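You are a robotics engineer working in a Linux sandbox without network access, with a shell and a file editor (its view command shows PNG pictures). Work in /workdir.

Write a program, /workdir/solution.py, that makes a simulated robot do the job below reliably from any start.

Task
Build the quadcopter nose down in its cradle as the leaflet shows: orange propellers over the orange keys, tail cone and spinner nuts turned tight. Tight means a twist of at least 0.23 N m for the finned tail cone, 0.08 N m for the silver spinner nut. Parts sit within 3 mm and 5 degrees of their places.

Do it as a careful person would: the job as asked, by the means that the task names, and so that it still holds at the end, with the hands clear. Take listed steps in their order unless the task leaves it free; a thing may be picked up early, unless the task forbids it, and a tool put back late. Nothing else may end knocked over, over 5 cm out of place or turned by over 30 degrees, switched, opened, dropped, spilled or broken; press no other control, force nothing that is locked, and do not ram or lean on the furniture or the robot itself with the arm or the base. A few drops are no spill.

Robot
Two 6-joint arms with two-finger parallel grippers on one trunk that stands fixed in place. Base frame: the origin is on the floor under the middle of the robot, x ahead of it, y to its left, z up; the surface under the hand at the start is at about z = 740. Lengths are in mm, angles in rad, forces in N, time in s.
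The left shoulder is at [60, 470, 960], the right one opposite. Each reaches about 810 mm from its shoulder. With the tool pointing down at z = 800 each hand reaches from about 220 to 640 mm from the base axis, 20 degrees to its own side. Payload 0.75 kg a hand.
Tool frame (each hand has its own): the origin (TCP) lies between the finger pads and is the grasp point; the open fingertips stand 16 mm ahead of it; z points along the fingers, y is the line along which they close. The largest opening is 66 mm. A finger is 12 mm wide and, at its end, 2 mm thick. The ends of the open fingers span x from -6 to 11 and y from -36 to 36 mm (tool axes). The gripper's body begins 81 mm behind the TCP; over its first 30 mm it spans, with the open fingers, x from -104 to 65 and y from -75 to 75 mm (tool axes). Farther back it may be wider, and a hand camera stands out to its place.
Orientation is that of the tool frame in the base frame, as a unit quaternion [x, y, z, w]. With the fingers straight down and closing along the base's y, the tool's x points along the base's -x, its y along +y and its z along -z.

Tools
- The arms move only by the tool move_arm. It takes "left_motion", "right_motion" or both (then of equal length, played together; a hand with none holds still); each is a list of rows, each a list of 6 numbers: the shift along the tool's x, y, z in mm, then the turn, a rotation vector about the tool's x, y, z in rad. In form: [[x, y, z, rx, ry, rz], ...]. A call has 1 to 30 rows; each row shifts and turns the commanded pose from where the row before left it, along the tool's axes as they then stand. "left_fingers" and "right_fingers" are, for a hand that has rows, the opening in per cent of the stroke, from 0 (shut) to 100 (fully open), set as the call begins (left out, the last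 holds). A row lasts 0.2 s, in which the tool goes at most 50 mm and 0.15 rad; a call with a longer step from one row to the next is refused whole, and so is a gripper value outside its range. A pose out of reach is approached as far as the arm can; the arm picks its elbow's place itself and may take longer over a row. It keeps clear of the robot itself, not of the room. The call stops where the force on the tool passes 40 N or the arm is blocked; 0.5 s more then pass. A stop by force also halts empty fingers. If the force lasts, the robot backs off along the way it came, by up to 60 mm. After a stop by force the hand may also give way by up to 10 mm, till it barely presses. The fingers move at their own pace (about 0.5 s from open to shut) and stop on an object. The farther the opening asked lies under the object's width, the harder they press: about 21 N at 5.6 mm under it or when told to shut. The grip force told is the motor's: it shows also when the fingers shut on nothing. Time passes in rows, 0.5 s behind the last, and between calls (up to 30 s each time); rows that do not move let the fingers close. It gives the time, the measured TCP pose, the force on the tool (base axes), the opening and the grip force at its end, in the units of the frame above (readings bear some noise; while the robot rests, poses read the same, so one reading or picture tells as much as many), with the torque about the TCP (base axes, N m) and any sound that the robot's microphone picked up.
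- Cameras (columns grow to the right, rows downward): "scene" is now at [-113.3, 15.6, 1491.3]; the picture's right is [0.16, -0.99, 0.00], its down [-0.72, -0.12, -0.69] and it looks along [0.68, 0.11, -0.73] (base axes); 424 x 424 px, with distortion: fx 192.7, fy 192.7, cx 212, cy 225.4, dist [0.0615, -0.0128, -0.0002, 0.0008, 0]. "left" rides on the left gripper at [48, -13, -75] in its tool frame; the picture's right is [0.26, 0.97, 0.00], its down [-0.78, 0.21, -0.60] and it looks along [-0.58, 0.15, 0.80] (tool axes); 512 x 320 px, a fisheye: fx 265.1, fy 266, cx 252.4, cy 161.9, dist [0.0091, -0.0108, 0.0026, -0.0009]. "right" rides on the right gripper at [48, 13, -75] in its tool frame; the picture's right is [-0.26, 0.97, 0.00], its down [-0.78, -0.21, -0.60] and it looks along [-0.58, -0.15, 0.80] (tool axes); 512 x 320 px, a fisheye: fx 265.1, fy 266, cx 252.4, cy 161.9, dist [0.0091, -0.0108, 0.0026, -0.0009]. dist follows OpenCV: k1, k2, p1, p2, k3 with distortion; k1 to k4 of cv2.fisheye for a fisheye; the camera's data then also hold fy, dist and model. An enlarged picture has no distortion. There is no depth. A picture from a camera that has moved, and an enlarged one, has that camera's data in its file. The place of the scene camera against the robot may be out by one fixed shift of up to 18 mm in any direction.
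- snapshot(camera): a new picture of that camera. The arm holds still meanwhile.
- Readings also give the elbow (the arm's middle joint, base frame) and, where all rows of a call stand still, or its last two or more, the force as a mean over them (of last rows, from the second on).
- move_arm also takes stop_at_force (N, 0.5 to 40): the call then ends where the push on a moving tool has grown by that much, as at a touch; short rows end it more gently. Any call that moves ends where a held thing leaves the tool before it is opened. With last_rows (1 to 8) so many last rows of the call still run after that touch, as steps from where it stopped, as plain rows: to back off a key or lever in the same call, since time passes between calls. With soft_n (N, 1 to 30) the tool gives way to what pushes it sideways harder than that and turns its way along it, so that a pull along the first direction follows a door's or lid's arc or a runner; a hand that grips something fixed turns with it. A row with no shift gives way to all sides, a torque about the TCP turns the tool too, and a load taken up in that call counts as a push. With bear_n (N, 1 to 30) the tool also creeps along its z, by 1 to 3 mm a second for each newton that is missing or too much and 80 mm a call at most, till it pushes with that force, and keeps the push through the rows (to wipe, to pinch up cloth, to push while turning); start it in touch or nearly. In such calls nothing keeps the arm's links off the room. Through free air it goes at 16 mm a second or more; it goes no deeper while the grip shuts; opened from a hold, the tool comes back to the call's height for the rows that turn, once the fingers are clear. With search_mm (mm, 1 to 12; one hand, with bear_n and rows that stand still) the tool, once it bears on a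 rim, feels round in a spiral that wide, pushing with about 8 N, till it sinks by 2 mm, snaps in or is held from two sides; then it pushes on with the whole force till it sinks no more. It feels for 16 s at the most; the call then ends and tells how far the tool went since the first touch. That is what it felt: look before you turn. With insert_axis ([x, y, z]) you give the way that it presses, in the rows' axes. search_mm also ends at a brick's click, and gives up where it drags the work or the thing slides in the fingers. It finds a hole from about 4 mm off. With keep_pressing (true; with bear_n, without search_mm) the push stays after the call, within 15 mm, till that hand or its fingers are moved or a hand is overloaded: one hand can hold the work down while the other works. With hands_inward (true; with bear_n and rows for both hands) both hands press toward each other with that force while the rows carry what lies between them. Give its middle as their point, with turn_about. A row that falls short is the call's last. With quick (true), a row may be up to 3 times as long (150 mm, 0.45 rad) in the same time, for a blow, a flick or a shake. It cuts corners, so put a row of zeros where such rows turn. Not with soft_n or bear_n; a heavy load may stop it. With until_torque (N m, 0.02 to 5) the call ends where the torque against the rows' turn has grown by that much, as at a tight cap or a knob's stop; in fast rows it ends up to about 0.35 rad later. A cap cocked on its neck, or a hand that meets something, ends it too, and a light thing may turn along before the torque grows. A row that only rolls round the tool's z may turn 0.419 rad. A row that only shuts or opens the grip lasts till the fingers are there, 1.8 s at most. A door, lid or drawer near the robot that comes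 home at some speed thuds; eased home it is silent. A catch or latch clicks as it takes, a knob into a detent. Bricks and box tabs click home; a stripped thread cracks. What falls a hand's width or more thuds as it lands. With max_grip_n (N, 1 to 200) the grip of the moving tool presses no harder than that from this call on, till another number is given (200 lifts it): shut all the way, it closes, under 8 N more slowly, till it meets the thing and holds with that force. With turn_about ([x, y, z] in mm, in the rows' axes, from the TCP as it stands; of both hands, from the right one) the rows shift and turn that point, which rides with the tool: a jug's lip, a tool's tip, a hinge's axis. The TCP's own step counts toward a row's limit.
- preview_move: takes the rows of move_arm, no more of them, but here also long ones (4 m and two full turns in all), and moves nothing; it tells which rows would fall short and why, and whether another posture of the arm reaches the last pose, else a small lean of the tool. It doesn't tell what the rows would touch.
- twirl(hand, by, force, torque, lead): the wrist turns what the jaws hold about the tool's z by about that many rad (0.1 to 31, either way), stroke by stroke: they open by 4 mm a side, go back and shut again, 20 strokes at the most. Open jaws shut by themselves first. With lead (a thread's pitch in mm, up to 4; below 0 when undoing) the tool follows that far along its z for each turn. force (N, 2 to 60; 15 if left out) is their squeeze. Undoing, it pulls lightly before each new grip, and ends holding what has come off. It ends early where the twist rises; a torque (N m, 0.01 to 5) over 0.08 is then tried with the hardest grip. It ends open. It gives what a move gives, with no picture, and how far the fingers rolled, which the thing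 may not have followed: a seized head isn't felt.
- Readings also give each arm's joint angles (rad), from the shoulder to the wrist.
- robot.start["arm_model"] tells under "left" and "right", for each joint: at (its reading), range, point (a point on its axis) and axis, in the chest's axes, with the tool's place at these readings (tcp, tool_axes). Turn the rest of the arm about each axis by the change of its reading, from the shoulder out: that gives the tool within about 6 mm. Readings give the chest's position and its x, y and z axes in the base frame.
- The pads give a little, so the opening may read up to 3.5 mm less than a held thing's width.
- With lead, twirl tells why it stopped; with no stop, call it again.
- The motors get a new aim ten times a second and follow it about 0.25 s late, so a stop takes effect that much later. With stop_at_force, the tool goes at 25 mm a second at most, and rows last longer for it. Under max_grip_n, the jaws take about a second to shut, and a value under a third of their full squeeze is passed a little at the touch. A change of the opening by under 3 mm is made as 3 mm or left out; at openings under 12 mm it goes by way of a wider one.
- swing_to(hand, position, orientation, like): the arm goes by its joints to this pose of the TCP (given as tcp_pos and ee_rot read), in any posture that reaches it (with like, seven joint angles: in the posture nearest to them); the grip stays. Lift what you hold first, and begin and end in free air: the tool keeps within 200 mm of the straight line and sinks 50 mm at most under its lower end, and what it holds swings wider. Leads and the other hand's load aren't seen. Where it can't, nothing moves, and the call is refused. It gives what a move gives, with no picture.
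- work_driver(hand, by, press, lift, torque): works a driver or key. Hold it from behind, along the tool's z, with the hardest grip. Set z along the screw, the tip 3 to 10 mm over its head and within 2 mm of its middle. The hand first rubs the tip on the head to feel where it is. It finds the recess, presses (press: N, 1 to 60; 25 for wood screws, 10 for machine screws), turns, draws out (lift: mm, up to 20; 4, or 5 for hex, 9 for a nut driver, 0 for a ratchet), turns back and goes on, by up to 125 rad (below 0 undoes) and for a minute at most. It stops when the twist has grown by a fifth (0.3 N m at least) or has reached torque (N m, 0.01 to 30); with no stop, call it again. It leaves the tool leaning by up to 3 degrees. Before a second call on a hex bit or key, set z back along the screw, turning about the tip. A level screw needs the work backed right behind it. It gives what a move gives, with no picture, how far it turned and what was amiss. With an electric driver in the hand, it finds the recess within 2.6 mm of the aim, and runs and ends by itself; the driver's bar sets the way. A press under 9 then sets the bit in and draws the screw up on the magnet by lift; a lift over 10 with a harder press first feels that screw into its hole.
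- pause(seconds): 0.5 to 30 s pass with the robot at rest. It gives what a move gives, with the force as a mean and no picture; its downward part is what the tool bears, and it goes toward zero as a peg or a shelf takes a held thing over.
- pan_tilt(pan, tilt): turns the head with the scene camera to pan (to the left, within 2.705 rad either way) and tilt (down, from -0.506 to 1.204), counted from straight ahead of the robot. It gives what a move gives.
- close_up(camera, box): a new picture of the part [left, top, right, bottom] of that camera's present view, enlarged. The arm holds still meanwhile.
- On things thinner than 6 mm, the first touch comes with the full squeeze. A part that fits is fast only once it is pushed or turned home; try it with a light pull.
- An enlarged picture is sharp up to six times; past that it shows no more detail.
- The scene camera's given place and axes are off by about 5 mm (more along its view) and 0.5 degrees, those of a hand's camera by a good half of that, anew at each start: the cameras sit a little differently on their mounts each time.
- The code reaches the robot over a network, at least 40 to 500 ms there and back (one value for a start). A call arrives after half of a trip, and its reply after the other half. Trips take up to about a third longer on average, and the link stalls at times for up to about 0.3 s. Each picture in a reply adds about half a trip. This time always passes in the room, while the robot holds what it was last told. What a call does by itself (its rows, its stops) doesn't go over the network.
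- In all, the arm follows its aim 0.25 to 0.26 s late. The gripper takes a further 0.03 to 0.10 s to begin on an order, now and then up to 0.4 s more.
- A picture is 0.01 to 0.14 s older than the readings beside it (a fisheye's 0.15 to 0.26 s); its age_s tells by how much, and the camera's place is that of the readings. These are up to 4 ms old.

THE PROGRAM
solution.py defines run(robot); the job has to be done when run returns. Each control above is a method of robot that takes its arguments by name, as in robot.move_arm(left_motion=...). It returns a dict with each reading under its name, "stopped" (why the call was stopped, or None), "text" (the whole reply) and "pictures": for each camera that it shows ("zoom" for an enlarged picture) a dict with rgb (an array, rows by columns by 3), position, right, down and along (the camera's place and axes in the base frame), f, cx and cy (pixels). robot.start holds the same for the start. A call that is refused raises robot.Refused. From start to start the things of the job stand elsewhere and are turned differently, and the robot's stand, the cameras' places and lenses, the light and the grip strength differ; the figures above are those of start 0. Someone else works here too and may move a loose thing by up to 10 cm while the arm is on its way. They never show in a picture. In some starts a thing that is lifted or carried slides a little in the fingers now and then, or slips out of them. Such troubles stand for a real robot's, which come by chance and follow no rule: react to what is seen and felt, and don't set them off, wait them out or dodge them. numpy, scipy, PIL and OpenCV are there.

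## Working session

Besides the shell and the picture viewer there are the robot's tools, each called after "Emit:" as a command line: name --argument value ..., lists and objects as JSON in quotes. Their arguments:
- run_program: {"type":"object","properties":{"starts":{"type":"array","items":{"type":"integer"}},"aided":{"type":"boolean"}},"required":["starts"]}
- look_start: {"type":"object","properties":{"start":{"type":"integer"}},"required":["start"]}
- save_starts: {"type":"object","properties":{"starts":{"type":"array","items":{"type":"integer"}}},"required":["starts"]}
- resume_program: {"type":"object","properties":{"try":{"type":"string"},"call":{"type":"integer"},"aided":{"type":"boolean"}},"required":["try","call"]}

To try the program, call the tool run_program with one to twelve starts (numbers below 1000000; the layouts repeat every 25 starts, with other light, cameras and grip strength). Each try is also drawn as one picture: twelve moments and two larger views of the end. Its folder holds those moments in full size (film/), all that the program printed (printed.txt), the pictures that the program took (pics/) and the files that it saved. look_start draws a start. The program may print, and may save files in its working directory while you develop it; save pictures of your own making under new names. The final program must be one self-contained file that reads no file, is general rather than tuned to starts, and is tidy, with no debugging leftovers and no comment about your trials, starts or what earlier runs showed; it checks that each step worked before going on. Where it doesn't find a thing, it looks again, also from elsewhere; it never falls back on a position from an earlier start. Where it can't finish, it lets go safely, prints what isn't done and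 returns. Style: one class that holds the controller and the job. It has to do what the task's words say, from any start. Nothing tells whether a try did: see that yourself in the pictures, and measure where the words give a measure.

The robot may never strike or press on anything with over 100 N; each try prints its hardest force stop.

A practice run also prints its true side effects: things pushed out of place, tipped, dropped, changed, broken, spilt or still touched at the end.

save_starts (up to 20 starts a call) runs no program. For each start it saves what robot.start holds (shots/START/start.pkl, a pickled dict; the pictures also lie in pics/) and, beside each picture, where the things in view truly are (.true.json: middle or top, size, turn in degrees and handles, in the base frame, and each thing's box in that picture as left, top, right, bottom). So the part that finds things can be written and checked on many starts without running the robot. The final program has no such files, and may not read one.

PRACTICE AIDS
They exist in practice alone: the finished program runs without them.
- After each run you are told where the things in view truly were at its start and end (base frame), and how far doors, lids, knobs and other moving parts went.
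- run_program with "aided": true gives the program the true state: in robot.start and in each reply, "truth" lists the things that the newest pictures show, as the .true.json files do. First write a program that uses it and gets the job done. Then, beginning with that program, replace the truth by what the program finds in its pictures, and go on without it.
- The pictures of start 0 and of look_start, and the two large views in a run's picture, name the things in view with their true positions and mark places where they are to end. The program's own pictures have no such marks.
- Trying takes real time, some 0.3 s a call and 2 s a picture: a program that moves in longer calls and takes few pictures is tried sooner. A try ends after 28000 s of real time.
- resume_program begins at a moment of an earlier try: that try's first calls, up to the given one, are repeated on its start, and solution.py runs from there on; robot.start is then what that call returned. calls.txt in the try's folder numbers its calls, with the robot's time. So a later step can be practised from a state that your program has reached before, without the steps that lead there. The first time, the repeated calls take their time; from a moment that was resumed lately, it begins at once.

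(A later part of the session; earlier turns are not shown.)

```bash
cd /workdir; cat src/f_see.py src/g_move.py
```

```text
    # ---- seeing

    def bodies(self, arm, q=None, opening=None):
        """The (shape, pose) of the arm's fingers, palm, forearm and upper arm."""
        T, points, axes = chain(arm.hand, self.joints(arm) if q is None else q)
        return [(fingers_shape(round(max(arm.opening if opening is None else opening, 0))), T),
                (shape_of(palm_model, SIDE[arm.hand]), T),
                (shape_of(link_model, 290, 38), aim(points[2], points[3] - points[2], axes[1])),
                (shape_of(link_model, 330, 50), aim(points[1], points[2] - points[1], axes[1]))]

    def screens(self, camera, but=()):
        """The (shape, pose in the base frame, margin) of all that may hide something from the camera."""
        screens = [(thing.shape, self.where(thing), 0.3) for thing in self.things if thing not in but]
        screens.append((shape_of(stand_model), np.eye(4), 3.0))
        for arm in (arm for arm in self.arms if arm not in but):
            fingers, *rest = self.bodies(arm)
            screens += [(*fingers, 1.2)] + [(*body, 3.0) for body in rest if camera is not arm.camera]
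        return screens

    def close_up(self, camera, corner, side):
        corner = np.clip(corner, 0, np.subtract(camera.lens["rgb"].shape[1::-1], side)).astype(int)
        reply = self.robot.close_up(camera=camera.name, box=[*corner.tolist(), *(corner + side).tolist()])
        picture = make_picture(reply["pictures"]["zoom"])
        if camera.parent is not None:
            camera.parent.read = picture.told @ inv(camera.parent.mount)
        return picture

    def enlarge(self, camera, points, border=6):
        """An enlarged picture that holds the points, or None where they are out of view."""
        lens = camera.lens
        size = np.array(lens["rgb"].shape[1::-1])
        pixels = lens_pixels(lens, apply(inv(self.where(camera)), points))
        low, high = np.maximum(pixels.min(0) - border, 0), np.minimum(pixels.max(0) + border, size)
        if (high - low).min() < 2 * border:
            return None
        side = int(np.clip((high - low).max(), size[0] / 6, size[1]))
        return self.close_up(camera, (low + high - side) / 2, side)

    def visible(self, camera, points, but=()):
        """Which of the points the camera can see."""
        C, lens = self.where(camera), camera.lens
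        pixels = lens_pixels(lens, apply(inv(C), points))
        seen = ((pixels > 0) & (pixels < lens["rgb"].shape[1::-1])).all(1)
        for shape, T, _ in self.screens(camera, but):
            seen[seen] = ~hidden(apply(inv(T), points[seen]), apply(inv(T), C[:3, 3]), shape, -0.3)
        return seen

    def look(self, camera, *things, slack=None, least=0.45):
        """Fits each of the things to a new picture of it; the first may have moved by `slack`.

        Tells whether the first was found, or gives None if it could not be in view."""
        found = []
        for thing in things:
            points, fit = apply(self.where(thing), landmarks(thing.shape)), None
            points = points[self.visible(camera, points, [thing])]
            if len(points) >= 12:
                reach = 2.5 * np.sqrt(np.linalg.eigvalsh(self.doubt(camera, thing, thing.shape.middle))[-1]) + 2
                reach += 0 if slack is None else min(np.sqrt(np.trace(slack[:3, :3])), 12)
                picture = self.enlarge(camera, (points[:, None] + reach * np.r_[np.eye(3), -np.eye(3)]).reshape(-1, 3))
                fit = picture and self.measure(picture, camera, thing, slack, least)
            found.append(fit)
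            slack = None
        return found[0]

    def measure(self, picture, camera, thing, slack, least):
        """Fits one thing to the picture and takes the result in. It also tries whether the thing has moved."""
        expected, J = self.relation(camera, thing)
        cov, noise = J @ self.P @ J.T, fit_noise(picture, thing.shape, expected)
        to_camera = inv(self.where(camera))
        screens = [(shape, to_camera @ T, margin) for shape, T, margin in self.screens(camera, [thing])]
        fit = best_fit(picture, thing.shape, expected, cov + noise, screens, self.rng)
        if fit is None or fit.count < 25:
            return None
        if fit.quality < 0.8 and slack is not None:
            moved = best_fit(picture, thing.shape, expected, cov + noise + slack, screens, self.rng)
            if moved and moved.quality > fit.quality + 0.06 and moved.count > 0.6 * fit.count:
                fit = moved
        self.seen(picture, camera, thing, expected, fit)
        if fit.quality < least:
            return False
        off = gap(expected, fit.pose)
        fit.surprise = off @ np.linalg.solve(cov + noise, off)
        if fit.surprise > 25:
            self.loosen(thing, 4 * np.outer(off, off) + (0 if slack is None else slack))
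        self.take_fit(camera, thing, fit.pose, fit, noise)
        if thing.kind == "pack" and not thing.fitted and (right := label_test(picture, fit.pose, screens)) is not None:
            self.say('label', right)  # DEV
            thing.upright = right
            if not right:
                self.reset(thing, thing.parent, thing.pose @ pose(rx(np.pi), KINDS["pack"].top), spread(1.5, 2))
                fit.surprise = np.inf
        return fit

    def take_fit(self, camera, thing, T, fit, noise):
        soften = np.linalg.inv(np.eye(6) + fit.information @ noise)
        self.absorb(camera, thing, T, soften @ fit.information, soften @ fit.pull)

    def seen(self, *details):   # DEV
        pass   # DEV

    def viewpoints(self, arm, spot, targets, distance, count=2000):
        """Clear postures from which the camera looks at the spot: their costs, their eyes, and the least share that is
        in view of the targets, which are things or sets of points."""
        rays = unit(self.rng.normal(size=(count, 3)) * (1, 1, 0.8))
        rays[:, 2] = -np.abs(rays[:, 2])
        ranges = distance * np.exp(self.rng.uniform(-0.2, 0.9, count))
        right = unit(np.cross(unit(spot - shoulder(arm.hand)) + 0.6 * self.rng.normal(size=(count, 3)) + Z, rays))
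        eyes = spot - rays * ranges[:, None]
        cameras = pose(np.stack([right, np.cross(rays, right), rays], 2) @ rx(self.rng.uniform(-0.38, -0.15, count)), eyes)
        q = inverse(arm.hand, cameras @ inv(arm.mount))
        cost = self.strain(arm, q) + 2 * np.abs(np.log(ranges / distance)) + 0.35 * np.abs(q - self.joints(arm)).max(1)
        i = np.argsort(cost + self.rng.uniform(0, 1, count))[:min(np.isfinite(cost).sum(), 160)]
        margin = self.margin(arm) + 5
        i = i[self.clearance(arm, q[i], self.obstacles(arm), margin, STROKE) >= margin]
        shares = []
        for target in targets:
            points, but = target, [arm]
            if isinstance(target, SimpleNamespace):
                points, but = apply(self.where(target), landmarks(target.shape)), [arm, target]
                for thing in self.things:
                    if thing is not target and thing.fitted:
                        points = points[distances(thing.shape, apply(inv(self.where(thing)), points), 1) > -0.3]
                points = points[np.argsort(np.linalg.norm(points - spot, axis=1))[:60:3]]
            local = apply(inv(cameras[i]), points).reshape(-1, 3)
            pixels = lens_pixels(arm.camera.lens, local)
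            seen = ((pixels > 0) & (pixels < arm.camera.lens["rgb"].shape[1::-1])).all(1)
            seen &= ~hidden(apply(arm.mount, local), arm.mount[:3, 3], fingers_shape(round(STROKE)), 2.0)
            sources, sinks = np.tile(points, (len(i), 1)), np.repeat(eyes[i], len(points), 0)
            for shape, T, _ in self.screens(arm.camera, but):
                seen &= ~hidden(apply(inv(T), sources), apply(inv(T), sinks), shape, -0.3)
            shares.append(seen.reshape(len(i), len(points)).mean(1))
        return q[i], cost[i], eyes[i], np.min(shares, axis=0)

    def watch(self, arms, spot, targets, distance, unlike=(), dip=0.55):
        """Brings a camera to see the targets at the spot, along a ray unlike the given ones. Gives its arm, or None."""
        choices = []
        for arm in arms:
            q, cost, eyes, shares = self.viewpoints(arm, spot, targets, distance)
            rays = unit(spot - eyes)
            cost += 1.5 * np.abs(rays[:, 2] + dip) - 2.5 * np.log(shares + 0.01)
            for ray in unlike:
                cost += 3 * (rays @ ray) ** 4
            choices += [(cost[i], arm, q[i]) for i in np.argsort(cost)[:3] if shares[i] > 0.2]
        for _, arm, q in sorted(choices, key=lambda choice: choice[0]):
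            if self.travel(arm, q, STROKE):
                return arm
        return None

    def inspect(self, thing, arms, base=None, within=1.0, point=None, slack=None, views=4):
        """Looks at the thing from ever new sides, till a point of it is known that well, on its own or against
        `base`, and a view has borne out those before. Tells whether it was found; None if it never was in view."""
        point = thing.shape.middle if point is None else point
        things, rays, fits = [thing] + [base] * (base in self.things), [], []
        while len(rays) < views and fits.count(False) < 2:
            spot = apply(self.where(thing), point)
            arm = self.watch(arms, spot, things, 105 + min(thing.shape.radius, 70), rays)
            if arm is None:
                break
            rays.append(unit(spot - self.where(arm.camera)[:3, 3]))
            fits.append(fit := self.look(arm.camera, *things, slack=slack))
            if (fit and fit.surprise < 14 and fit.quality > 0.6 and thing.upright
                    and np.linalg.eigvalsh(self.doubt(base or arm, thing, point))[-1] < within ** 2):
                break
        return any(fits) if any(fits) or False in fits else None

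    # ---- moving

    def call(self, name, **arguments):
        reply = getattr(self.robot, name)(**arguments)
        self.take_readings(reply)
        return reply

    def anchor(self, arm, lost=False):
        """Makes the commanded pose a known one, where the arm stands."""
        q = inverse(arm.hand, arm.read)
        q = q - SAG * weight_torques(arm.hand, q)
        T = forward(arm.hand, q)
        try:
            self.call("swing_to", hand=arm.hand, position=T[:3, 3].tolist(),
                      orientation=Rotation.from_matrix(T[:3, :3]).as_quat().tolist(), like=np.insert(q, 2, 0).tolist())
        except self.robot.Refused:
            T = T if lost else arm.command
        arm.command = T

    def send(self, arm, aims, opening=None, **options):
        """Takes the commanded pose through these poses, one to a row."""
        rows = []
        for T in aims:
            for left in range(int(stride(gap(arm.command, T)) / 46) + 1, 0, -1):
                rows.append(gap(arm.command, T) / left)
                arm.command = arm.command @ step(rows[-1])
        if opening is not None:
            options[arm.hand + "_fingers"] = float(np.clip(100 * opening / STROKE, 0, 100))
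        for first in range(0, len(rows), 30):
            motion = {arm.hand + "_motion": np.round(rows[first:first + 30], 9).tolist()}
            reply = self.call("move_arm", **motion, **options)
            if reply["stopped"]:
                self.anchor(arm, lost=True)
                raise Setback(f"the {arm.hand} arm was stopped: {reply['stopped']}")
        return reply

    def follow(self, arm, path, opening=None, free=True, **options):
        """Moves through true joint angles, one to a row, and aims beyond them by the joints' sag and friction.

        In free air it learns how far each joint's aim has to lead, either way, from the miss that shows at the tool."""
        path = np.array(path)
        ways = np.clip(np.diff(path, axis=0, prepend=[self.joints(arm)]) / 0.0006, -1, 1)
        shares = np.stack([1 - ways, 1 + ways], 1) / 2
        read = path - self.error_slopes(arm, path) @ arm.errors
        aims = read - SAG * weight_torques(arm.hand, read) + (shares * arm.leads).sum(1)
        reply = self.send(arm, forward(arm.hand, aims), opening, **options)
        J = jacobian(arm.hand, path[-1], self.where(arm)[:3, 3]) * np.repeat((1, 200), 3)[:, None]
        miss = np.linalg.solve(J.T @ J + 40 ** 2 * np.eye(6), J.T @ J @ (path[-1] - self.joints(arm)))
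        if free and np.abs(miss).max() > 0.02:
            self.anchor(arm)
        elif free:
            arm.leads += miss * (0.1 + 0.25 * shares[-1] * np.abs(ways[-1]))
            half = np.clip((arm.leads[1] - arm.leads[0]) / 2, 0.5 * FRICTION, 1.6 * FRICTION)
            arm.leads = arm.leads.mean(0) + [-half, half]
        return reply

    def nudge(self, arm, by, rows=2):
        """Shifts the aim by a vector of the base frame; rows that do not turn keep the tool best on its line."""
        self.send(arm, [pose(p=by * k / rows) @ arm.command for k in range(1, rows + 1)])

    def set_fingers(self, arm, opening, **options):
        return self.call("move_arm", **{arm.hand + "_motion": [[0] * 6],
                                        arm.hand + "_fingers": float(np.clip(100 * opening / STROKE, 0, 100))}, **options)

    def strain(self, arm, q, give=0.0):
        """A cost for postures near the joints' limits; beyond them by more than `give` it is infinite."""
        read = q - arm.errors[:6]
        spare = np.minimum(read - LOWEST, HIGHEST - read)
        cost = np.clip(1 - spare / 0.3, 0, 1) ** 2 @ (1, 1, 2.5, 1, 1, 1) + np.abs(q) @ (0, 0, 0, 0.15, 0, 0.08)
        return np.where(spare.min(-1) > -give, cost, np.inf)

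    def obstacles(self, arm=None, but=(), ghosts=()):
        """The skins of the things, but for some, and of the ghosts; for an arm also the other arm's, and not its load's."""
        bodies = [(thing.shape, self.where(thing)) for thing in self.things if thing not in [*but, arm and arm.held]]
        return gather([*bodies, *ghosts, (shape_of(stand_model), np.eye(4)), *(self.bodies(self.other(arm)) if arm else ())])

    def margin(self, arm):
        """The clearance for free moves, which is wider while the arm's errors are little known."""
        J = self.slopes(arm)[:3]
        return 14 + 2.5 * np.sqrt(np.linalg.eigvalsh(J @ self.P @ J.T)[-1])

    def clearance(self, arm, q, obstacles, enough, opening, load=None, floor=TABLE):
        """How far the gripper, the forearm and the load (shape, pose in the hand) stay from table and obstacles."""
        T, points, axes = chain(arm.hand, q)
        forearm = pose(np.stack([axes[:, 1], np.cross(SIDE[arm.hand] * axes[:, 3], axes[:, 1]),
                                 SIDE[arm.hand] * axes[:, 3]], 2), points[:, 2])
        bodies = [(fingers_shape(round(max(opening, 0))), T), (shape_of(palm_model, SIDE[arm.hand]), T),
                  (shape_of(link_model, 290, 38), forearm)] + ([(load[0], T @ load[1])] if load else [])
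        bracket = apply(inv(forearm) @ T, (-88, 0, -135))
        out = np.where((bracket[:, 2] < 290) & (np.hypot(bracket[:, 0], bracket[:, 1]) < 80), -1.0, enough)
        for shape, poses in bodies:
            out = np.minimum(out, (poses[:, 2, :3] @ shape.corners.T).min(1) + poses[:, 2, 3] - floor)
        for shape, poses in bodies:
            out[out > 0] = np.minimum(out[out > 0], room(shape, poses[out > 0], obstacles, enough))
        return out

    @staticmethod
    def load(arm):
        return arm.held and (arm.held.shape, arm.held.pose)

    def route(self, arm, goal, opening):
        """A clear path of joint angles to the goal, by a road map whose roads are checked as they are needed."""
        obstacles, margin = self.obstacles(arm), self.margin(arm)
        clear = functools.partial(self.clearance, arm, obstacles=obstacles, enough=margin, opening=opening,
                                  load=self.load(arm))
        ends = np.array([self.joints(arm), goal])
        end_poses, end_room = forward(arm.hand, ends), clear(ends)

        def road(a, b):
            q = np.linspace(a, b, 3 + int(np.abs(b - a) @ (600, 600, 450, 200, 200, 110) / 14))
            away = cdist(forward(arm.hand, q)[:, :3, 3], end_poses[:, :3, 3])
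            needed = np.minimum(margin, (np.minimum(end_room, margin) - 1.5 + 0.08 * away).min(1))
            return all((clear(q[first::4]) >= needed[first::4]).all() for first in (2, 0, 1, 3))

        if np.isinf(self.strain(arm, goal, GIVE)):
            return None
        if road(*ends):
            return ends
        raised = [shift(0, 0, up) @ T @ shift(0, 0, -back) for T in end_poses
                  for up, back in itertools.product((0, 40, 90, 160, 240), (0, 50, 110))]
        raised += [shift(*aside, up) @ T for T in end_poses for up, far in ((0, 45), (10, 100), (170, 100))
                   for aside in circle(far, 0, 8)[:, :2]]
        between = ends[0] + self.rng.uniform(0, 1, (50, 1)) * (ends[1] - ends[0])
        stops = np.vstack([inverse(arm.hand, np.array(raised)),
                           between + self.rng.normal(size=(50, 6)) * 0.3 - (0, 0.35, 0.15, 0, 0, 0)])
        stops = stops[np.isfinite(self.strain(arm, stops))]
        stops = np.vstack([ends, stops[clear(stops) >= min(margin, end_room.min() + 5)]])
        lengths, checked = cdist(stops * (3, 3, 2, 1, 1, 0.7), stops * (3, 3, 2, 1, 1, 0.7)) ** 1.1 + 0.25, set()
        for _ in range(120):
            before, way = dijkstra(lengths, indices=1, return_predecessors=True)[1], [0]
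            while way[-1] > 1 or len(way) == 1:
                way.append(before[way[-1]])
            if way[-1] < 0:
                return None
            for a, b in zip(way, way[1:]):
                if (a, b) not in checked and not road(stops[a], stops[b]):
                    lengths[a, b] = lengths[b, a] = 0
                    break
                checked.add((a, b))
            else:
                return stops[way]
        return None

    def travel(self, arm, goal, opening=None):
        """Goes to a posture through free air, gently at the ends and corners. Tells whether there was a way."""
        corners = self.route(arm, goal, max(arm.opening, opening or 0))
        if corners is None:
            return False
        path = []
        for a, b in zip(corners, corners[1:]):
            poses = forward(arm.hand, np.linspace(a, b, 9))
            length = max(sum(stride(gap(A, B)) for A, B in zip(poses, poses[1:])), 230 * np.abs(b - a).max())
            path.extend(a + (b - a) * eased(length / 38)[:, None])
        self.follow(arm, path, opening)
        return True

    def slide(self, arm, T, speed=8.0, **options):
        """Takes the tool straight to a pose, by so many mm a row."""
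        start = self.where(arm)
        v = gap(start, T)
        shares = np.linspace(0, 1, 2 + int(stride(v) / speed))[1:]
        path = inverse(arm.hand, np.array([start @ step(v * share) for share in shares]) @ inv(arm.pose))
        if np.linalg.norm(v[3:]) > 0.45 or np.isinf(self.strain(arm, path, GIVE + 0.03)).any():
            raise Setback(f"the {arm.hand} arm does not reach")
        return self.follow(arm, path, **options)

    def settle(self, arm, T, point, within, tries=6):
        """Corrects the tool's pose till a point that rides with it stands, seen from above, where T puts it.

        Shoulder and elbow move in jerks, so small corrections are left to the other joints."""
        for left in range(tries, -1, -1):
            q, now = self.joints(arm), self.where(arm)
            miss = np.r_[apply(T, point) - apply(now, point), rlog(T[:3, :3] @ now[:3, :3].T)]
            if np.hypot(*miss[:2]) < within and abs(miss[2]) < 1.2 + within and np.linalg.norm(miss[3:]) < 0.022:
                return True
            weights = 1 / np.array([0.1, 0.1, 0.6, 0.008, 0.008, 0.008])
            J, best = jacobian(arm.hand, q, apply(now, point)) * weights[:, None], np.inf
            for moving in ([0, 3, 4, 5], [0, 1, 3, 4, 5], [0, 2, 3, 4, 5], [0, 1, 2, 3, 4, 5]):
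                turn = np.linalg.solve(J[:, moving].T @ J[:, moving] + 1e4 * np.eye(len(moving)), J[:, moving].T @ (miss * weights))
                cost = np.sum((J[:, moving] @ turn - miss * weights) ** 2) + 2.5 * len(moving)
                if cost < best:
                    best, change = cost, np.eye(6)[:, moving] @ turn
            if left:
                self.follow(arm, [q + change])
        return False

    def park(self, arm):
        rest = inverse(arm.hand, aim((270, -430 * SIDE[arm.hand], 1120), (0.25, 0, -1), -X))
        if np.abs(self.joints(arm) - rest).max() > 0.15 and not self.travel(arm, rest):
            raise Setback(f"the {arm.hand} arm finds no way to its rest")
```

```bash
cd /workdir; cat src/h_plan.py src/i_handle.py src/j_build.py src/k_screw.py
```

```text
    # ---- planning grasps

    @staticmethod
    def pivoting(kind, grasps, poses):
        """A cost for the torque about the closing line that the part's weight has at these poses of it."""
        lever = np.cross(grasps[..., :3, 1], KINDS[kind].weight - apply(grasps, (PAD_X, 0, 10)))
        return np.abs((lever * poses[..., 2, :3]).sum(-1)) / 25

    def hold_costs(self, arm, tools, widths, rise, obstacles, lax=False):
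        """What it costs to close or open the fingers at these poses, to back off from them and to rise by `rise`."""
        stations = inverse(arm.hand, np.array([tools, tools @ shift(0, 0, -20), tools @ shift(0, 0, -45),
                                               shift(0, 0, rise) @ tools]))
        strains, widths = self.strain(arm, stations, lax * GIVE), np.broadcast_to(widths, len(tools))
        cost = 0.6 * strains[0] + 0.4 * strains.max(0) + 0.6 * (1 + tools[:, 2, 2])
        cost[np.abs(stations - stations[0]).max((0, 2)) > 1.2] = np.inf
        for width, (q, needed) in itertools.product(np.unique(widths), zip(stations, (0.5, 3, 6, 4))):
            i = np.flatnonzero(np.isfinite(cost) & (widths == width))
            if len(i):
                spare = self.clearance(arm, q[i], obstacles, 7, min(width + SPARE, STROKE))
                cost[i] += np.where(spare > (needed / 2 - 1 if lax else needed), 1.5 * (1 - spare / 7) ** 2, np.inf)
        return cost

    def options(self, thing, poses, obstacles, rise=LIFT, lax=False):
        """The costs (arms, poses, turns, grasps of a sector) of holding the part at each of the poses."""
        grasps, poses = grasps_of(thing.kind), poses[:, None, None]
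        tools = poses @ grasps.poses
        widths = np.broadcast_to(grasps.widths, tools.shape[:3]).ravel()
        costs = [self.hold_costs(arm, tools.reshape(-1, 4, 4), widths, rise, obstacles, lax) for arm in self.arms]
        return np.reshape(costs, (2, *tools.shape[:3])) + self.pivoting(thing.kind, grasps.poses, poses)

    def pick_costs(self, thing, obstacles=None, lax=False):
        """The costs (arms, turns, grasps of a sector) of picking the part up."""
        obstacles = self.obstacles(but=[thing]) if obstacles is None else obstacles
        return self.options(thing, self.where(thing)[None], obstacles, lax=lax)[:, 0] + grasps_of(thing.kind).costs

    def seat_costs(self, thing, seat):
        """The costs (arms, grasps of a sector) of fitting the part."""
        part, costs = KINDS[thing.kind], grasps_of(thing.kind).costs
        poses = self.seat_pose(seat, part.drop) @ pose(rz(np.arange(part.spins // len(part.turns)) * 2 * np.pi / part.spins))
        holds = self.options(thing, poses, self.obstacles(but=[thing]), part.stroke - part.drop + part.hover)
        return np.where(costs < LOOSE, holds.min((1, 2)) + costs, np.inf)

    def free_places(self, thing, count, obstacles):
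        """Poses in which the part would rest on the table or the tray, apart from all else and mostly between the arms."""
        spots = self.ground(np.c_[self.rng.uniform(245, 600, 2000), self.rng.normal(0, 220, 2000)])
        part, reach = KINDS[thing.kind], thing.shape.radius
        around = np.vstack([obstacles[:, 0], self.obstacles(but=[thing])[:, 0]])
        around = around[around[:, 2] > TABLE + TRAY[2] + 3]
        level = np.all([self.ground(spots + aside)[:, 2] == spots[:, 2] for aside in circle(reach + 6, 0, 8)], axis=0)
        apart = cdist(spots[:, :2], around[:, :2]).min(1)
        spots = spots[level & (apart > reach + 22) & self.on_table(spots, reach + 30)][:count]
        rests = np.array([resting(thing.kind, down) for down in part.rests[:part.stable]])
        return pose(rz(self.rng.uniform(0, 2 * np.pi, len(spots))), spots) @ self.rng.choice(rests, len(spots))

    def relay(self, thing, final, obstacles):
        """Places to put the part down in between, what the rest of the way costs from each, and what it costs from
        each grasp of each arm, given the `final` costs of these."""
        grasps = grasps_of(thing.kind)
        places = self.free_places(thing, np.clip(25000 // grasps.poses[..., 0, 0].size, 25, 150), obstacles)
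        holds = self.options(thing, places, obstacles).min(2)
        costs = np.minimum(final[::-1].min(1, keepdims=True) + 7, 25)
        for _ in range(2):
            onward = (holds + (np.minimum(final, costs) + grasps.costs)[:, None]).min((0, 2), initial=np.inf) + 2
            costs = (holds + onward[:, None]).min(1, initial=np.inf)
        return SimpleNamespace(places=places, onward=onward, costs=costs)

    def best_place(self, arm, relay):
        """The cost and the pose of the best of the relay's places for the part, as the hand holds it."""
        thing, turns = arm.held, KINDS[arm.held.kind].turns
        poses = (relay.places[:, None] @ turns).reshape(-1, 4, 4)
        costs = (self.hold_costs(arm, poses @ inv(thing.pose), round(arm.grip_width), LIFT, self.obstacles(but=[thing]), True)
                 + np.repeat(relay.onward, len(turns)))
        return (costs.min(), poses[costs.argmin()]) if len(poses) else (np.inf, None)

    def exchange(self, giver, thing, first, width, costs):
        """The best handover from the grasp `first` to a grasp of the other hand, given those grasps' costs.

        Gives its cost, the giver's posture, and the new grasp's turn and number."""
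        taker, grasps, best = self.other(giver), grasps_of(thing.kind), SimpleNamespace(cost=np.inf)
        turns, numbers = np.indices(grasps.poses.shape[:2]).reshape(2, -1)
        cost = (costs[numbers] + grasps.costs[numbers] + 1.5 * (1 + grasps.poses[turns, numbers, :3, 2] @ first[:3, 2])
                + self.rng.uniform(0, 0.4 * self.setbacks, len(numbers)))
        i = np.argsort(cost + self.rng.uniform(0, 0.7, len(cost)))[:min(np.isfinite(cost).sum(), 300)]
        hand = gather([(shape, first @ shift(0, 0, -back)) for back in (0, 25)
                       for shape in (fingers_shape(round(width)), fingers_shape(round(min(width + SPARE, STROKE))),
                                     shape_of(palm_model, SIDE[giver.hand]))])
        for back, w in itertools.product((0, 25), np.unique(grasps.widths)):
            j = i[(grasps.widths[numbers[i]] == w) & np.isfinite(cost[i])]
            poses = grasps.poses[turns[j], numbers[j]] @ shift(0, 0, -back)
            spare = np.min([room(fingers_shape(round(opening)), poses, hand, 12) for opening in (w, min(w + SPARE, STROKE))]
                           + [room(shape_of(palm_model, SIDE[taker.hand]), poses, hand, 22) - 10], axis=0)
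            cost[j] += np.where(spare > 4.5, (1 - spare / 12) ** 2, np.inf)
        i = i[np.argsort(cost[i])[:min(np.isfinite(cost[i]).sum(), 30)]]
        if not len(i):
            return best
        around, spots = self.obstacles(but=[thing]), self.rng.uniform((280, -170, 900), (480, 170, 1130), (5000, 3))
        spots = spots[cdist(spots, around[around[:, 0, 2] > 800, 0]).min(1) > 90 + thing.shape.radius][:2500]
        places = pose(Rotation.random(len(spots), self.rng).as_matrix(), spots) @ pose(p=-thing.shape.middle)

        def costs_at(arm, grasp):
            q = inverse(arm.hand, np.array([places @ grasp, places @ grasp @ shift(0, 0, -45)]))
            return q[0], np.where(np.abs(q[0] - q[1]).max(-1) < 0.7,
                                  self.strain(arm, q).max(0) + self.pivoting(thing.kind, grasp, places), np.inf)

        q1, cost1 = costs_at(giver, first)
        places, q1, cost1 = (a[np.isfinite(cost1)] for a in (places, q1, cost1 + 0.002 * (spots[:, 2] - 1000)))
        q2, cost2 = map(np.array, zip(*(costs_at(taker, grasps.poses[turns[k], numbers[k]]) for k in i)))
        total = cost[i, None] + cost1 + cost2
        k, p = np.unravel_index(np.argsort(total, axis=None)[:min(np.isfinite(total).sum(), 100)], total.shape)
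        clear = np.minimum(self.clearance(giver, q1[p], around, 30, STROKE), self.clearance(taker, q2[k, p], around, 30, STROKE))
        for k, p in zip(k[clear >= 30][:15], p[clear >= 30]):
            if (self.clearance(taker, q2[k, p][None], gather(self.bodies(giver, q1[p])[2:]), 20, STROKE) >= 20
                    and self.clearance(giver, q1[p][None], gather(self.bodies(taker, q2[k, p])[2:]), 20, STROKE) >= 20):
                return SimpleNamespace(cost=total[k, p], posture=q1[p], turn=turns[i[k]], number=numbers[i[k]])
        return best

    # ---- handling

    def reach(self, arm, T, opening=None):
        """Travels to a pose of the tool; the other arm makes way if need be."""
        goal, other = inverse(arm.hand, T), self.other(arm)
        body = gather(self.bodies(other))
        if other.held is None and self.clearance(arm, goal[None], body, 30, STROKE, self.load(arm), floor=0) < 30:
            self.park(other)
        if not self.travel(arm, goal, opening):
            if other.held is None:
                self.park(other)
            if not self.travel(arm, goal, opening):
                raise Setback(f"the {arm.hand} arm finds no way")

    def grip(self, arm, thing, turn, number):
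        """Closes in on the part under the eye of the hand's camera, and shuts the fingers on it."""
        grasps = grasps_of(thing.kind)
        grasp, width = grasps.poses[turn, number], grasps.widths[number]
        point = np.array([PAD_X, 0, FINGERTIP - grasps.depths[number]])
        planned = self.where(thing) @ grasp
        self.reach(arm, planned @ shift(0, 0, -45), min(width + SPARE, STROKE))
        for back in (16, 0):
            if self.look(arm.camera, thing, slack=spread(4, 6)) is False and back:
                thing.sure = False
                raise Setback(f"the {thing.kind} is not where it was")
            if len(KINDS[thing.kind].turns) > 12:      # a round part shows no heading
                thing.pose = thing.pose @ pose(rz(gap(self.where(thing), planned @ inv(grasp))[5]))
            if stride(gap(planned, self.where(thing) @ grasp) * (1, 1, 1, 0.2, 0.2, 0.2)) > 8:
                raise Setback(f"the {thing.kind} has moved")
            self.slide(arm, self.where(thing) @ grasp @ shift(0, 0, -back))
        self.settle(arm, self.where(thing) @ grasp, point, 1.0, tries=3)
        self.set_fingers(arm, 0)
        self.say('grip', thing.kind, 'width', width, arm.opening, gap(self.where(thing) @ grasp, self.where(arm)) * (1, 1, 1, 57, 57, 57))  # DEV
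        if not -5.5 < arm.opening - width < 4:
            self.set_fingers(arm, min(max(width, arm.opening) + SPARE, STROKE))
            thing.sure = False
            raise Setback(f"the fingers missed the {thing.kind}")
        arm.contact, arm.loose = point, grasps.costs[number] >= LOOSE

    def take_along(self, arm, thing):
        """From now on the part rides with the hand, the point where it is gripped midway between the fingers."""
        self.attach(thing, arm)
        arm.held, arm.grip_width, contact = thing, arm.opening, apply(inv(thing.pose), arm.contact)
        A = adjoint(pose(thing.pose[:3, :3].T, contact))
        self.loosen(thing, A @ spread((0.7, 2, 0.7), (2, 3, 2)) @ A.T)

    @staticmethod
    def slip(arm):
        """How the held part may have slid and swivelled in the fingers."""
        A = adjoint(inv(arm.held.pose) @ pose(p=arm.contact))
        return A @ spread((3, 1.5, 3), (7, 10, 7) if arm.loose else (3, 10, 3)) @ A.T

    def check_hold(self, arm):
        """Makes sure that the part is still between the fingers, and sees how."""
        if arm.opening < arm.grip_width - 3:
            raise Setback(f"the {arm.held.kind} has slipped out")
        return self.look(arm.camera, arm.held, slack=self.slip(arm))

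    def let_go(self, arm):
        self.attach(arm.held, None)
        self.loosen(arm.held, spread(1, 2))
        arm.held = None
        self.set_fingers(arm, min(arm.grip_width + SPARE, STROKE))

    def back_off(self, arm, by=45):
        self.slide(arm, self.where(arm) @ shift(0, 0, -by), 12)

    def lift(self, arm):
        """Takes the hand straight up; from under something, it first goes aside."""
        start, obstacles, best = self.where(arm), self.obstacles(arm), -np.inf
        for aside in np.vstack([0 * Z, *(circle(far, 0, 16) for far in (25, 55, 90))]):
            way = np.vstack([np.linspace(5 * Z, 5 * Z + aside, 10), np.linspace(aside + 10 * Z, aside + LIFT * Z, 8)])
            q = inverse(arm.hand, pose(p=way) @ start)
            if np.isfinite(self.strain(arm, q, GIVE)).all():
                spare = self.clearance(arm, q, obstacles, 4, arm.opening, self.load(arm))
                straight = not aside.any() and spare.min() > min(spare[0], 2) - 1
                worth = np.inf if straight else spare.min() + spare.mean() - 0.004 * np.linalg.norm(aside)
                if worth > best:
                    best, corners = worth, way[[0, 9, -1] if aside.any() else [-1]]
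                if straight:
                    break
        for corner in corners if best > -np.inf else ():
            self.slide(arm, pose(p=corner) @ start, 10 if best == np.inf else 5)

    def lower(self, arm, point, level, patience=6.5):
        """Lowers a point that rides with the tool to a level, unless it lags behind the aim by `patience`."""
        height, lag = apply(self.where(arm), point)[2] - level, 0
        while height > 1 and lag < patience:
            by = np.clip(height, 2, 3)
            self.nudge(arm, -by * Z, 1 + int(by / 2.5))
            before, height = height, apply(self.where(arm), point)[2] - level
            lag = max(0, 0.9 * lag + by - (before - height))
        self.say(f'   lower left {height:.1f} lag {lag:.1f}')  # DEV

    def pick(self, thing, side, turn, number):
        arm = self.arms[side]
        self.grip(arm, thing, turn, number)
        self.take_along(arm, thing)
        self.lift(arm)
        self.check_hold(arm)

    def put_down(self, arm, place):
        thing = arm.held
        self.reach(arm, shift(0, 0, LIFT) @ place @ inv(thing.pose))
        self.check_hold(arm)
        self.slide(arm, shift(0, 0, 6) @ place @ inv(thing.pose), 6)
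        lowest = apply(self.where(thing), thing.shape.corners)[:, 2].argmin()
        self.lower(arm, apply(thing.pose, thing.shape.corners[lowest]), apply(place, thing.shape.corners)[:, 2].min() - 0.7, 4)
        self.let_go(arm)
        self.back_off(arm)
        thing.sure = bool(self.look(arm.camera, thing, slack=spread(4, 6), least=0.6))

    def hand_over(self, giver, plan):
        taker, thing = self.other(giver), giver.held
        self.reach(giver, forward(giver.hand, plan.posture))
        self.check_hold(giver)
        if self.inspect(thing, [taker], taker, 1.0, slack=self.slip(giver)) is False:
            raise Setback(f"the {thing.kind} is not seen in the hand")
        self.grip(taker, thing, plan.turn, plan.number)
        self.take_along(taker, thing)
        giver.held = None
        self.set_fingers(giver, min(giver.grip_width + SPARE, STROKE))
        self.back_off(giver)
        self.look(giver.camera, thing, slack=self.slip(taker))
        self.check_hold(taker)

    def holder(self, thing):
        return next((arm for arm in self.arms if arm.held is thing), None)

    def pick_for(self, thing, final, relay):
        """Picks the part up with the grasp from which the whole way costs least, given each grasp's `final` cost."""
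        grasps = grasps_of(thing.kind)
        rough = self.pick_costs(thing, lax=True) + np.minimum(final, final.min() + 5)[:, None]
        arm = self.arms[rough.min((1, 2)).argmin()] if np.isfinite(rough).any() else self.nearest_arm(self.middle(thing))
        if self.inspect(thing, [arm], within=1.0, slack=spread(4, 6)) is False:
            thing.sure = False
            raise Setback(f"the {thing.kind} is not where it was")
        self.weigh_down(thing)
        picks = self.pick_costs(thing)
        if picks.min() > 5:
            picks = self.pick_costs(thing, lax=True)
        if np.isinf(picks.min()):
            raise Setback(f"no hand gets at the {thing.kind}")
        picks += self.rng.uniform(0, 0.2 + 0.5 * self.setbacks, picks.shape)
        totals = picks + final[:, None]
        for side, arm in enumerate(self.arms):
            order = np.argsort(picks[side].min(0))
            for number in order[:9:2] if totals.min() > picks[side].min() + final[1 - side].min() + 3 else ():
                turn = picks[side, :, number].argmin()
                if np.isfinite(picks[side, turn, number]):
                    swap = self.exchange(arm, thing, grasps.poses[turn, number], grasps.widths[number], final[1 - side])
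                    totals[side, turn, number] = min(totals[side, turn, number], picks[side, turn, number] + swap.cost + 2)
        if totals.min() > picks.min() + final.min() + 8:
            totals = np.minimum(totals, picks + np.minimum(relay().costs, 50)[:, None])
        self.say('pick_for', thing.kind, picks.min((1, 2)), final.min(1), totals.min((1, 2)))  # DEV
        self.pick(thing, *np.unravel_index(totals.argmin(), totals.shape))

    def swap_hands(self, arm, costs):
        """Plans the best handover, given the costs of each arm's grasps; if none leads on, any that changes the grasp."""
        thing, onward = arm.held, costs[self.arms.index(self.other(arm))]
        swap = self.exchange(arm, thing, inv(thing.pose), arm.grip_width, onward)
        if np.isinf(swap.cost):
            swap = self.exchange(arm, thing, inv(thing.pose), arm.grip_width, self.rng.uniform(15, 17, len(onward)))
        return swap

    def fetch(self, thing, seat):
        """Gets the part into a hand that can fit it as it holds it; by way of the other hand or the table, if need be.

        Gives the arm, and turns the seat the way round that suits it."""
        final = self.seat_costs(thing, seat)
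        if np.isinf(final.min()):
            raise Setback(f"no hand reaches the seat of the {thing.kind}")
        relay = functools.cache(lambda: self.relay(thing, final, self.obstacles(but=[thing])))
        for tried in range(8):
            if self.holder(thing) is None:
                self.pick_for(thing, final, relay)
            arm = self.holder(thing)
            cost, spin = self.best_spin(arm, seat)
            self.say('fetch', arm.hand, cost, arm.loose)  # DEV
            if cost < final.min() + 5 + 2 * tried and not arm.loose:
                seat.pose = seat.pose @ spin
                return arm
            swap = self.swap_hands(arm, final)
            cost, place = self.best_place(arm, relay()) if swap.cost > final.min() + 8 else (np.inf, None)
            self.say('  swap', swap.cost, 'relay', cost)  # DEV
            if cost < swap.cost:
                self.put_down(arm, place)
            elif np.isfinite(swap.cost):
                self.hand_over(arm, swap)
        raise Setback(f"no way is found to hold the {thing.kind} for its seat")

    def move_aside(self, thing, obstacles):
        """Puts the part where it will be well to hand among those obstacles."""
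        self.say('move_aside', thing.kind, self.middle(thing))  # DEV
        relay = self.relay(thing, np.tile(np.where(grasps_of(thing.kind).costs < LOOSE, 0, 4), (2, 1)), obstacles)
        if self.holder(thing) is None:
            self.pick_for(thing, np.minimum(relay.costs, 50), lambda: relay)
        for _ in range(4):
            arm = self.holder(thing)
            cost, place = self.best_place(arm, relay)
            if np.isfinite(cost):
                return self.put_down(arm, place)
            if np.isfinite((swap := self.swap_hands(arm, relay.costs)).cost):
                self.hand_over(arm, swap)
        raise Setback(f"no place is found for the {thing.kind}")

    # ---- putting parts in place

    def seat_pose(self, seat, height=0.0):
        return self.where(seat.base) @ seat.pose @ shift(0, 0, height)

    def standing(self, thing, seat):
        """Where the part's leading point is against its place in the seat, and by how much the part leans."""
        D, lead = inv(self.seat_pose(seat)) @ self.where(thing), KINDS[thing.kind].lead
        return apply(D, lead) - lead, np.arccos(min(D[2, 2], 1))

    def tell(self, tag, thing, seat, arm):  # DEV
        D = inv(self.seat_pose(seat)) @ self.where(thing)  # DEV
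        self.say(tag, thing.kind, self.standing(thing, seat)[0], 'rot', 57.3 * rlog(D[:3, :3] @ rz(-np.round(np.arctan2(D[1, 0], D[0, 0]) / (np.pi / 2)) * np.pi / 2)), self.last[arm.hand + '_ft_force'], arm.opening)  # DEV

    def best_spin(self, arm, seat):
        """The cost and the seat, turned the way round that suits the hand best as it holds the part."""
        thing, part = arm.held, KINDS[arm.held.kind]
        spins = pose(rz(np.arange(part.spins) * 2 * np.pi / part.spins))
        cost = self.hold_costs(arm, thing, self.seat_pose(seat, part.drop), spins @ inv(thing.pose),
                               np.full(part.spins, round(arm.grip_width)), part.stroke - part.drop + part.hover,
                               self.obstacles(arm, other_arm=False))
        return cost.min(), SimpleNamespace(base=seat.base, pose=seat.pose @ spins[cost.argmin()])

    def tool_for(self, arm, seat, height):
        return self.seat_pose(seat, height) @ inv(arm.held.pose)

    def glance(self, thing, base, slack=None):
        """Looks at both from where the cameras are. Tells whether any of them found the first."""
        return any([self.look(camera, thing, base, slack=slack) for camera in (*(arm.camera for arm in self.arms), self.scene)])

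    def line_up(self, arm, seat):
        """Brings the held part above its seat, and the other hand's camera to watch."""
        thing, part = arm.held, KINDS[arm.held.kind]
        self.reach(arm, self.tool_for(arm, seat, part.stroke + part.hover))
        for camera in (arm.camera, self.scene):
            self.look(camera, thing, seat.base, slack=self.slip(arm))
        self.inspect(thing, [self.other(arm)], seat.base, 0.3, part.lead, self.slip(arm))

    def land(self, arm, seat, aside):
        """Comes down to just above the seat's mouth, anew till the part stops in line with it, but for `aside`."""
        thing, part = arm.held, KINDS[arm.held.kind]
        for attempt in range(4):
            self.slide(arm, self.tool_for(arm, seat, part.stroke + 12), 5)
            if attempt == 0:
                self.glance(thing, seat.base)
            self.slide(arm, self.seat_pose(seat) @ shift(*aside, part.stroke + 5) @ inv(thing.pose), 2.5)
            self.tell('   land', thing, seat, arm)  # DEV
            if np.linalg.norm(self.standing(thing, seat)[0][:2] - aside) < 0.6 + 0.1 * attempt:
                break

    def lower(self, arm, seat, goal, pace=3.0, patience=6.5):
        """Lowers the held part to a height above its seat, unless it lags behind the aim by `patience`."""
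        height, lag = self.standing(arm.held, seat)[0][2], 0
        while height > goal + 1 and lag < patience:
            by = np.clip(height - goal, 2, pace)
            self.nudge(arm, -by * self.seat_pose(seat)[:3, 2], 1 + int(by / 2.5))
            before, height = height, self.standing(arm.held, seat)[0][2]
            lag = max(0, 0.9 * lag + by - (before - height))
            self.tell(f'   lower {lag:.1f}', arm.held, seat, arm)  # DEV
        return lag < patience

    def shaken(self, thing):
        """A part of the craft, and those that bear it, may have moved within their play."""
        while thing is not None:
            self.loosen(thing, getattr(KINDS[thing.kind], "play", 0))
            thing = thing.parent

    def touched(self, arm, seat):
        """Looks where the part and its seat are now, for both give way at a touch."""
        self.shaken(seat.base)
        return self.glance(arm.held, seat.base, self.slip(arm))

    def enter(self, arm, seat):
        """Pecks at the seat's mouth till the part is seen to be in it."""
        thing, part = arm.held, KINDS[arm.held.kind]
        for attempt in range(12):
            self.land(arm, seat, self.rng.normal(size=2) * min(0.2 * attempt, 0.7))
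            self.lower(arm, seat, part.stroke - 6)
            seen = self.touched(arm, seat)
            self.tell('peck', thing, seat, arm)  # DEV
            offset = self.standing(thing, seat)[0]
            if seen and offset[2] < part.stroke - 2.5 and np.hypot(*offset[:2]) < 2.5:
                return
            self.nudge(arm, 18 * Z, 4)
            self.touched(arm, seat)
        raise Setback(f"the {thing.kind} does not go in")
    # ---- turning

    def best_arc(self, thing, T, but):
        """The hand, the grasp and the range of headings that turn the part at T best in one stroke, and a heading in
        that range at which the hand can come and go."""
        part, best, pace = KINDS[thing.kind], SimpleNamespace(worth=0), np.radians(2.5)
        opening, runs = min(part.width + 7, STROKE), (np.arange(144)[:, None] + np.arange(64)) % 144
        for arm in self.arms:
            obstacles = self.obstacles(arm, [thing, *but], other_arm=False)
            for grasp, share in part.twists:
                q, backed = inverse(arm.hand, T @ pose(rz(pace * np.arange(144))) @ grasp @ pose(p=[[0 * Z], [-28 * Z]]))
                ease = (np.isfinite(self.strain(arm, q)) * (np.abs(q - np.roll(q, 1, 0)).max(1) < 0.2) * share
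                        * np.interp(q[:, 2] - arm.errors[2], (LOWEST[2], 0.65), (0.3, 1)))
                if (np.minimum.accumulate(ease[runs], 1) * np.arange(64)).max() <= best.worth:
                    continue
                ease[ease > 0] *= np.interp(self.clearance(arm, q[ease > 0], obstacles, 8, opening),
                                            (0.3, 0.5, 2.5, 8), (0, 0.12, 0.35, 1))
                i, gates = (ease > 0) & np.isfinite(self.strain(arm, backed)), np.full(144, -np.inf)
                spare = self.clearance(arm, backed[i], obstacles, 14, opening)
                gates[i] = np.where(spare > 1, spare - 3 * self.strain(arm, backed[i]), -np.inf)
                worth = np.minimum.accumulate(ease[runs], 1) * np.arange(64) * np.isfinite(np.maximum.accumulate(gates[runs], 1))
                first, length = np.unravel_index(worth.argmax(), worth.shape)
                if worth.max() > best.worth:
                    best = SimpleNamespace(worth=worth.max(), arm=arm, grasp=grasp, opening=opening, end=pace * first,
                                           start=pace * (first + length),
                                           gate=pace * (first + gates[runs[first, :length + 1]].argmax()))
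        return best

    def swing(self, arc, T, start, end, wait=0, pace=0.12, **options):
        """Swings the hand round the axis of T from one heading to another, after `wait` rows for the fingers."""
        headings = start + (end - start) * np.r_[np.zeros(wait), eased(abs(end - start) / pace)]
        return self.follow(arc.arm, inverse(arc.arm.hand, T @ pose(rz(headings)) @ arc.grasp @ inv(arc.arm.pose)), **options)
```

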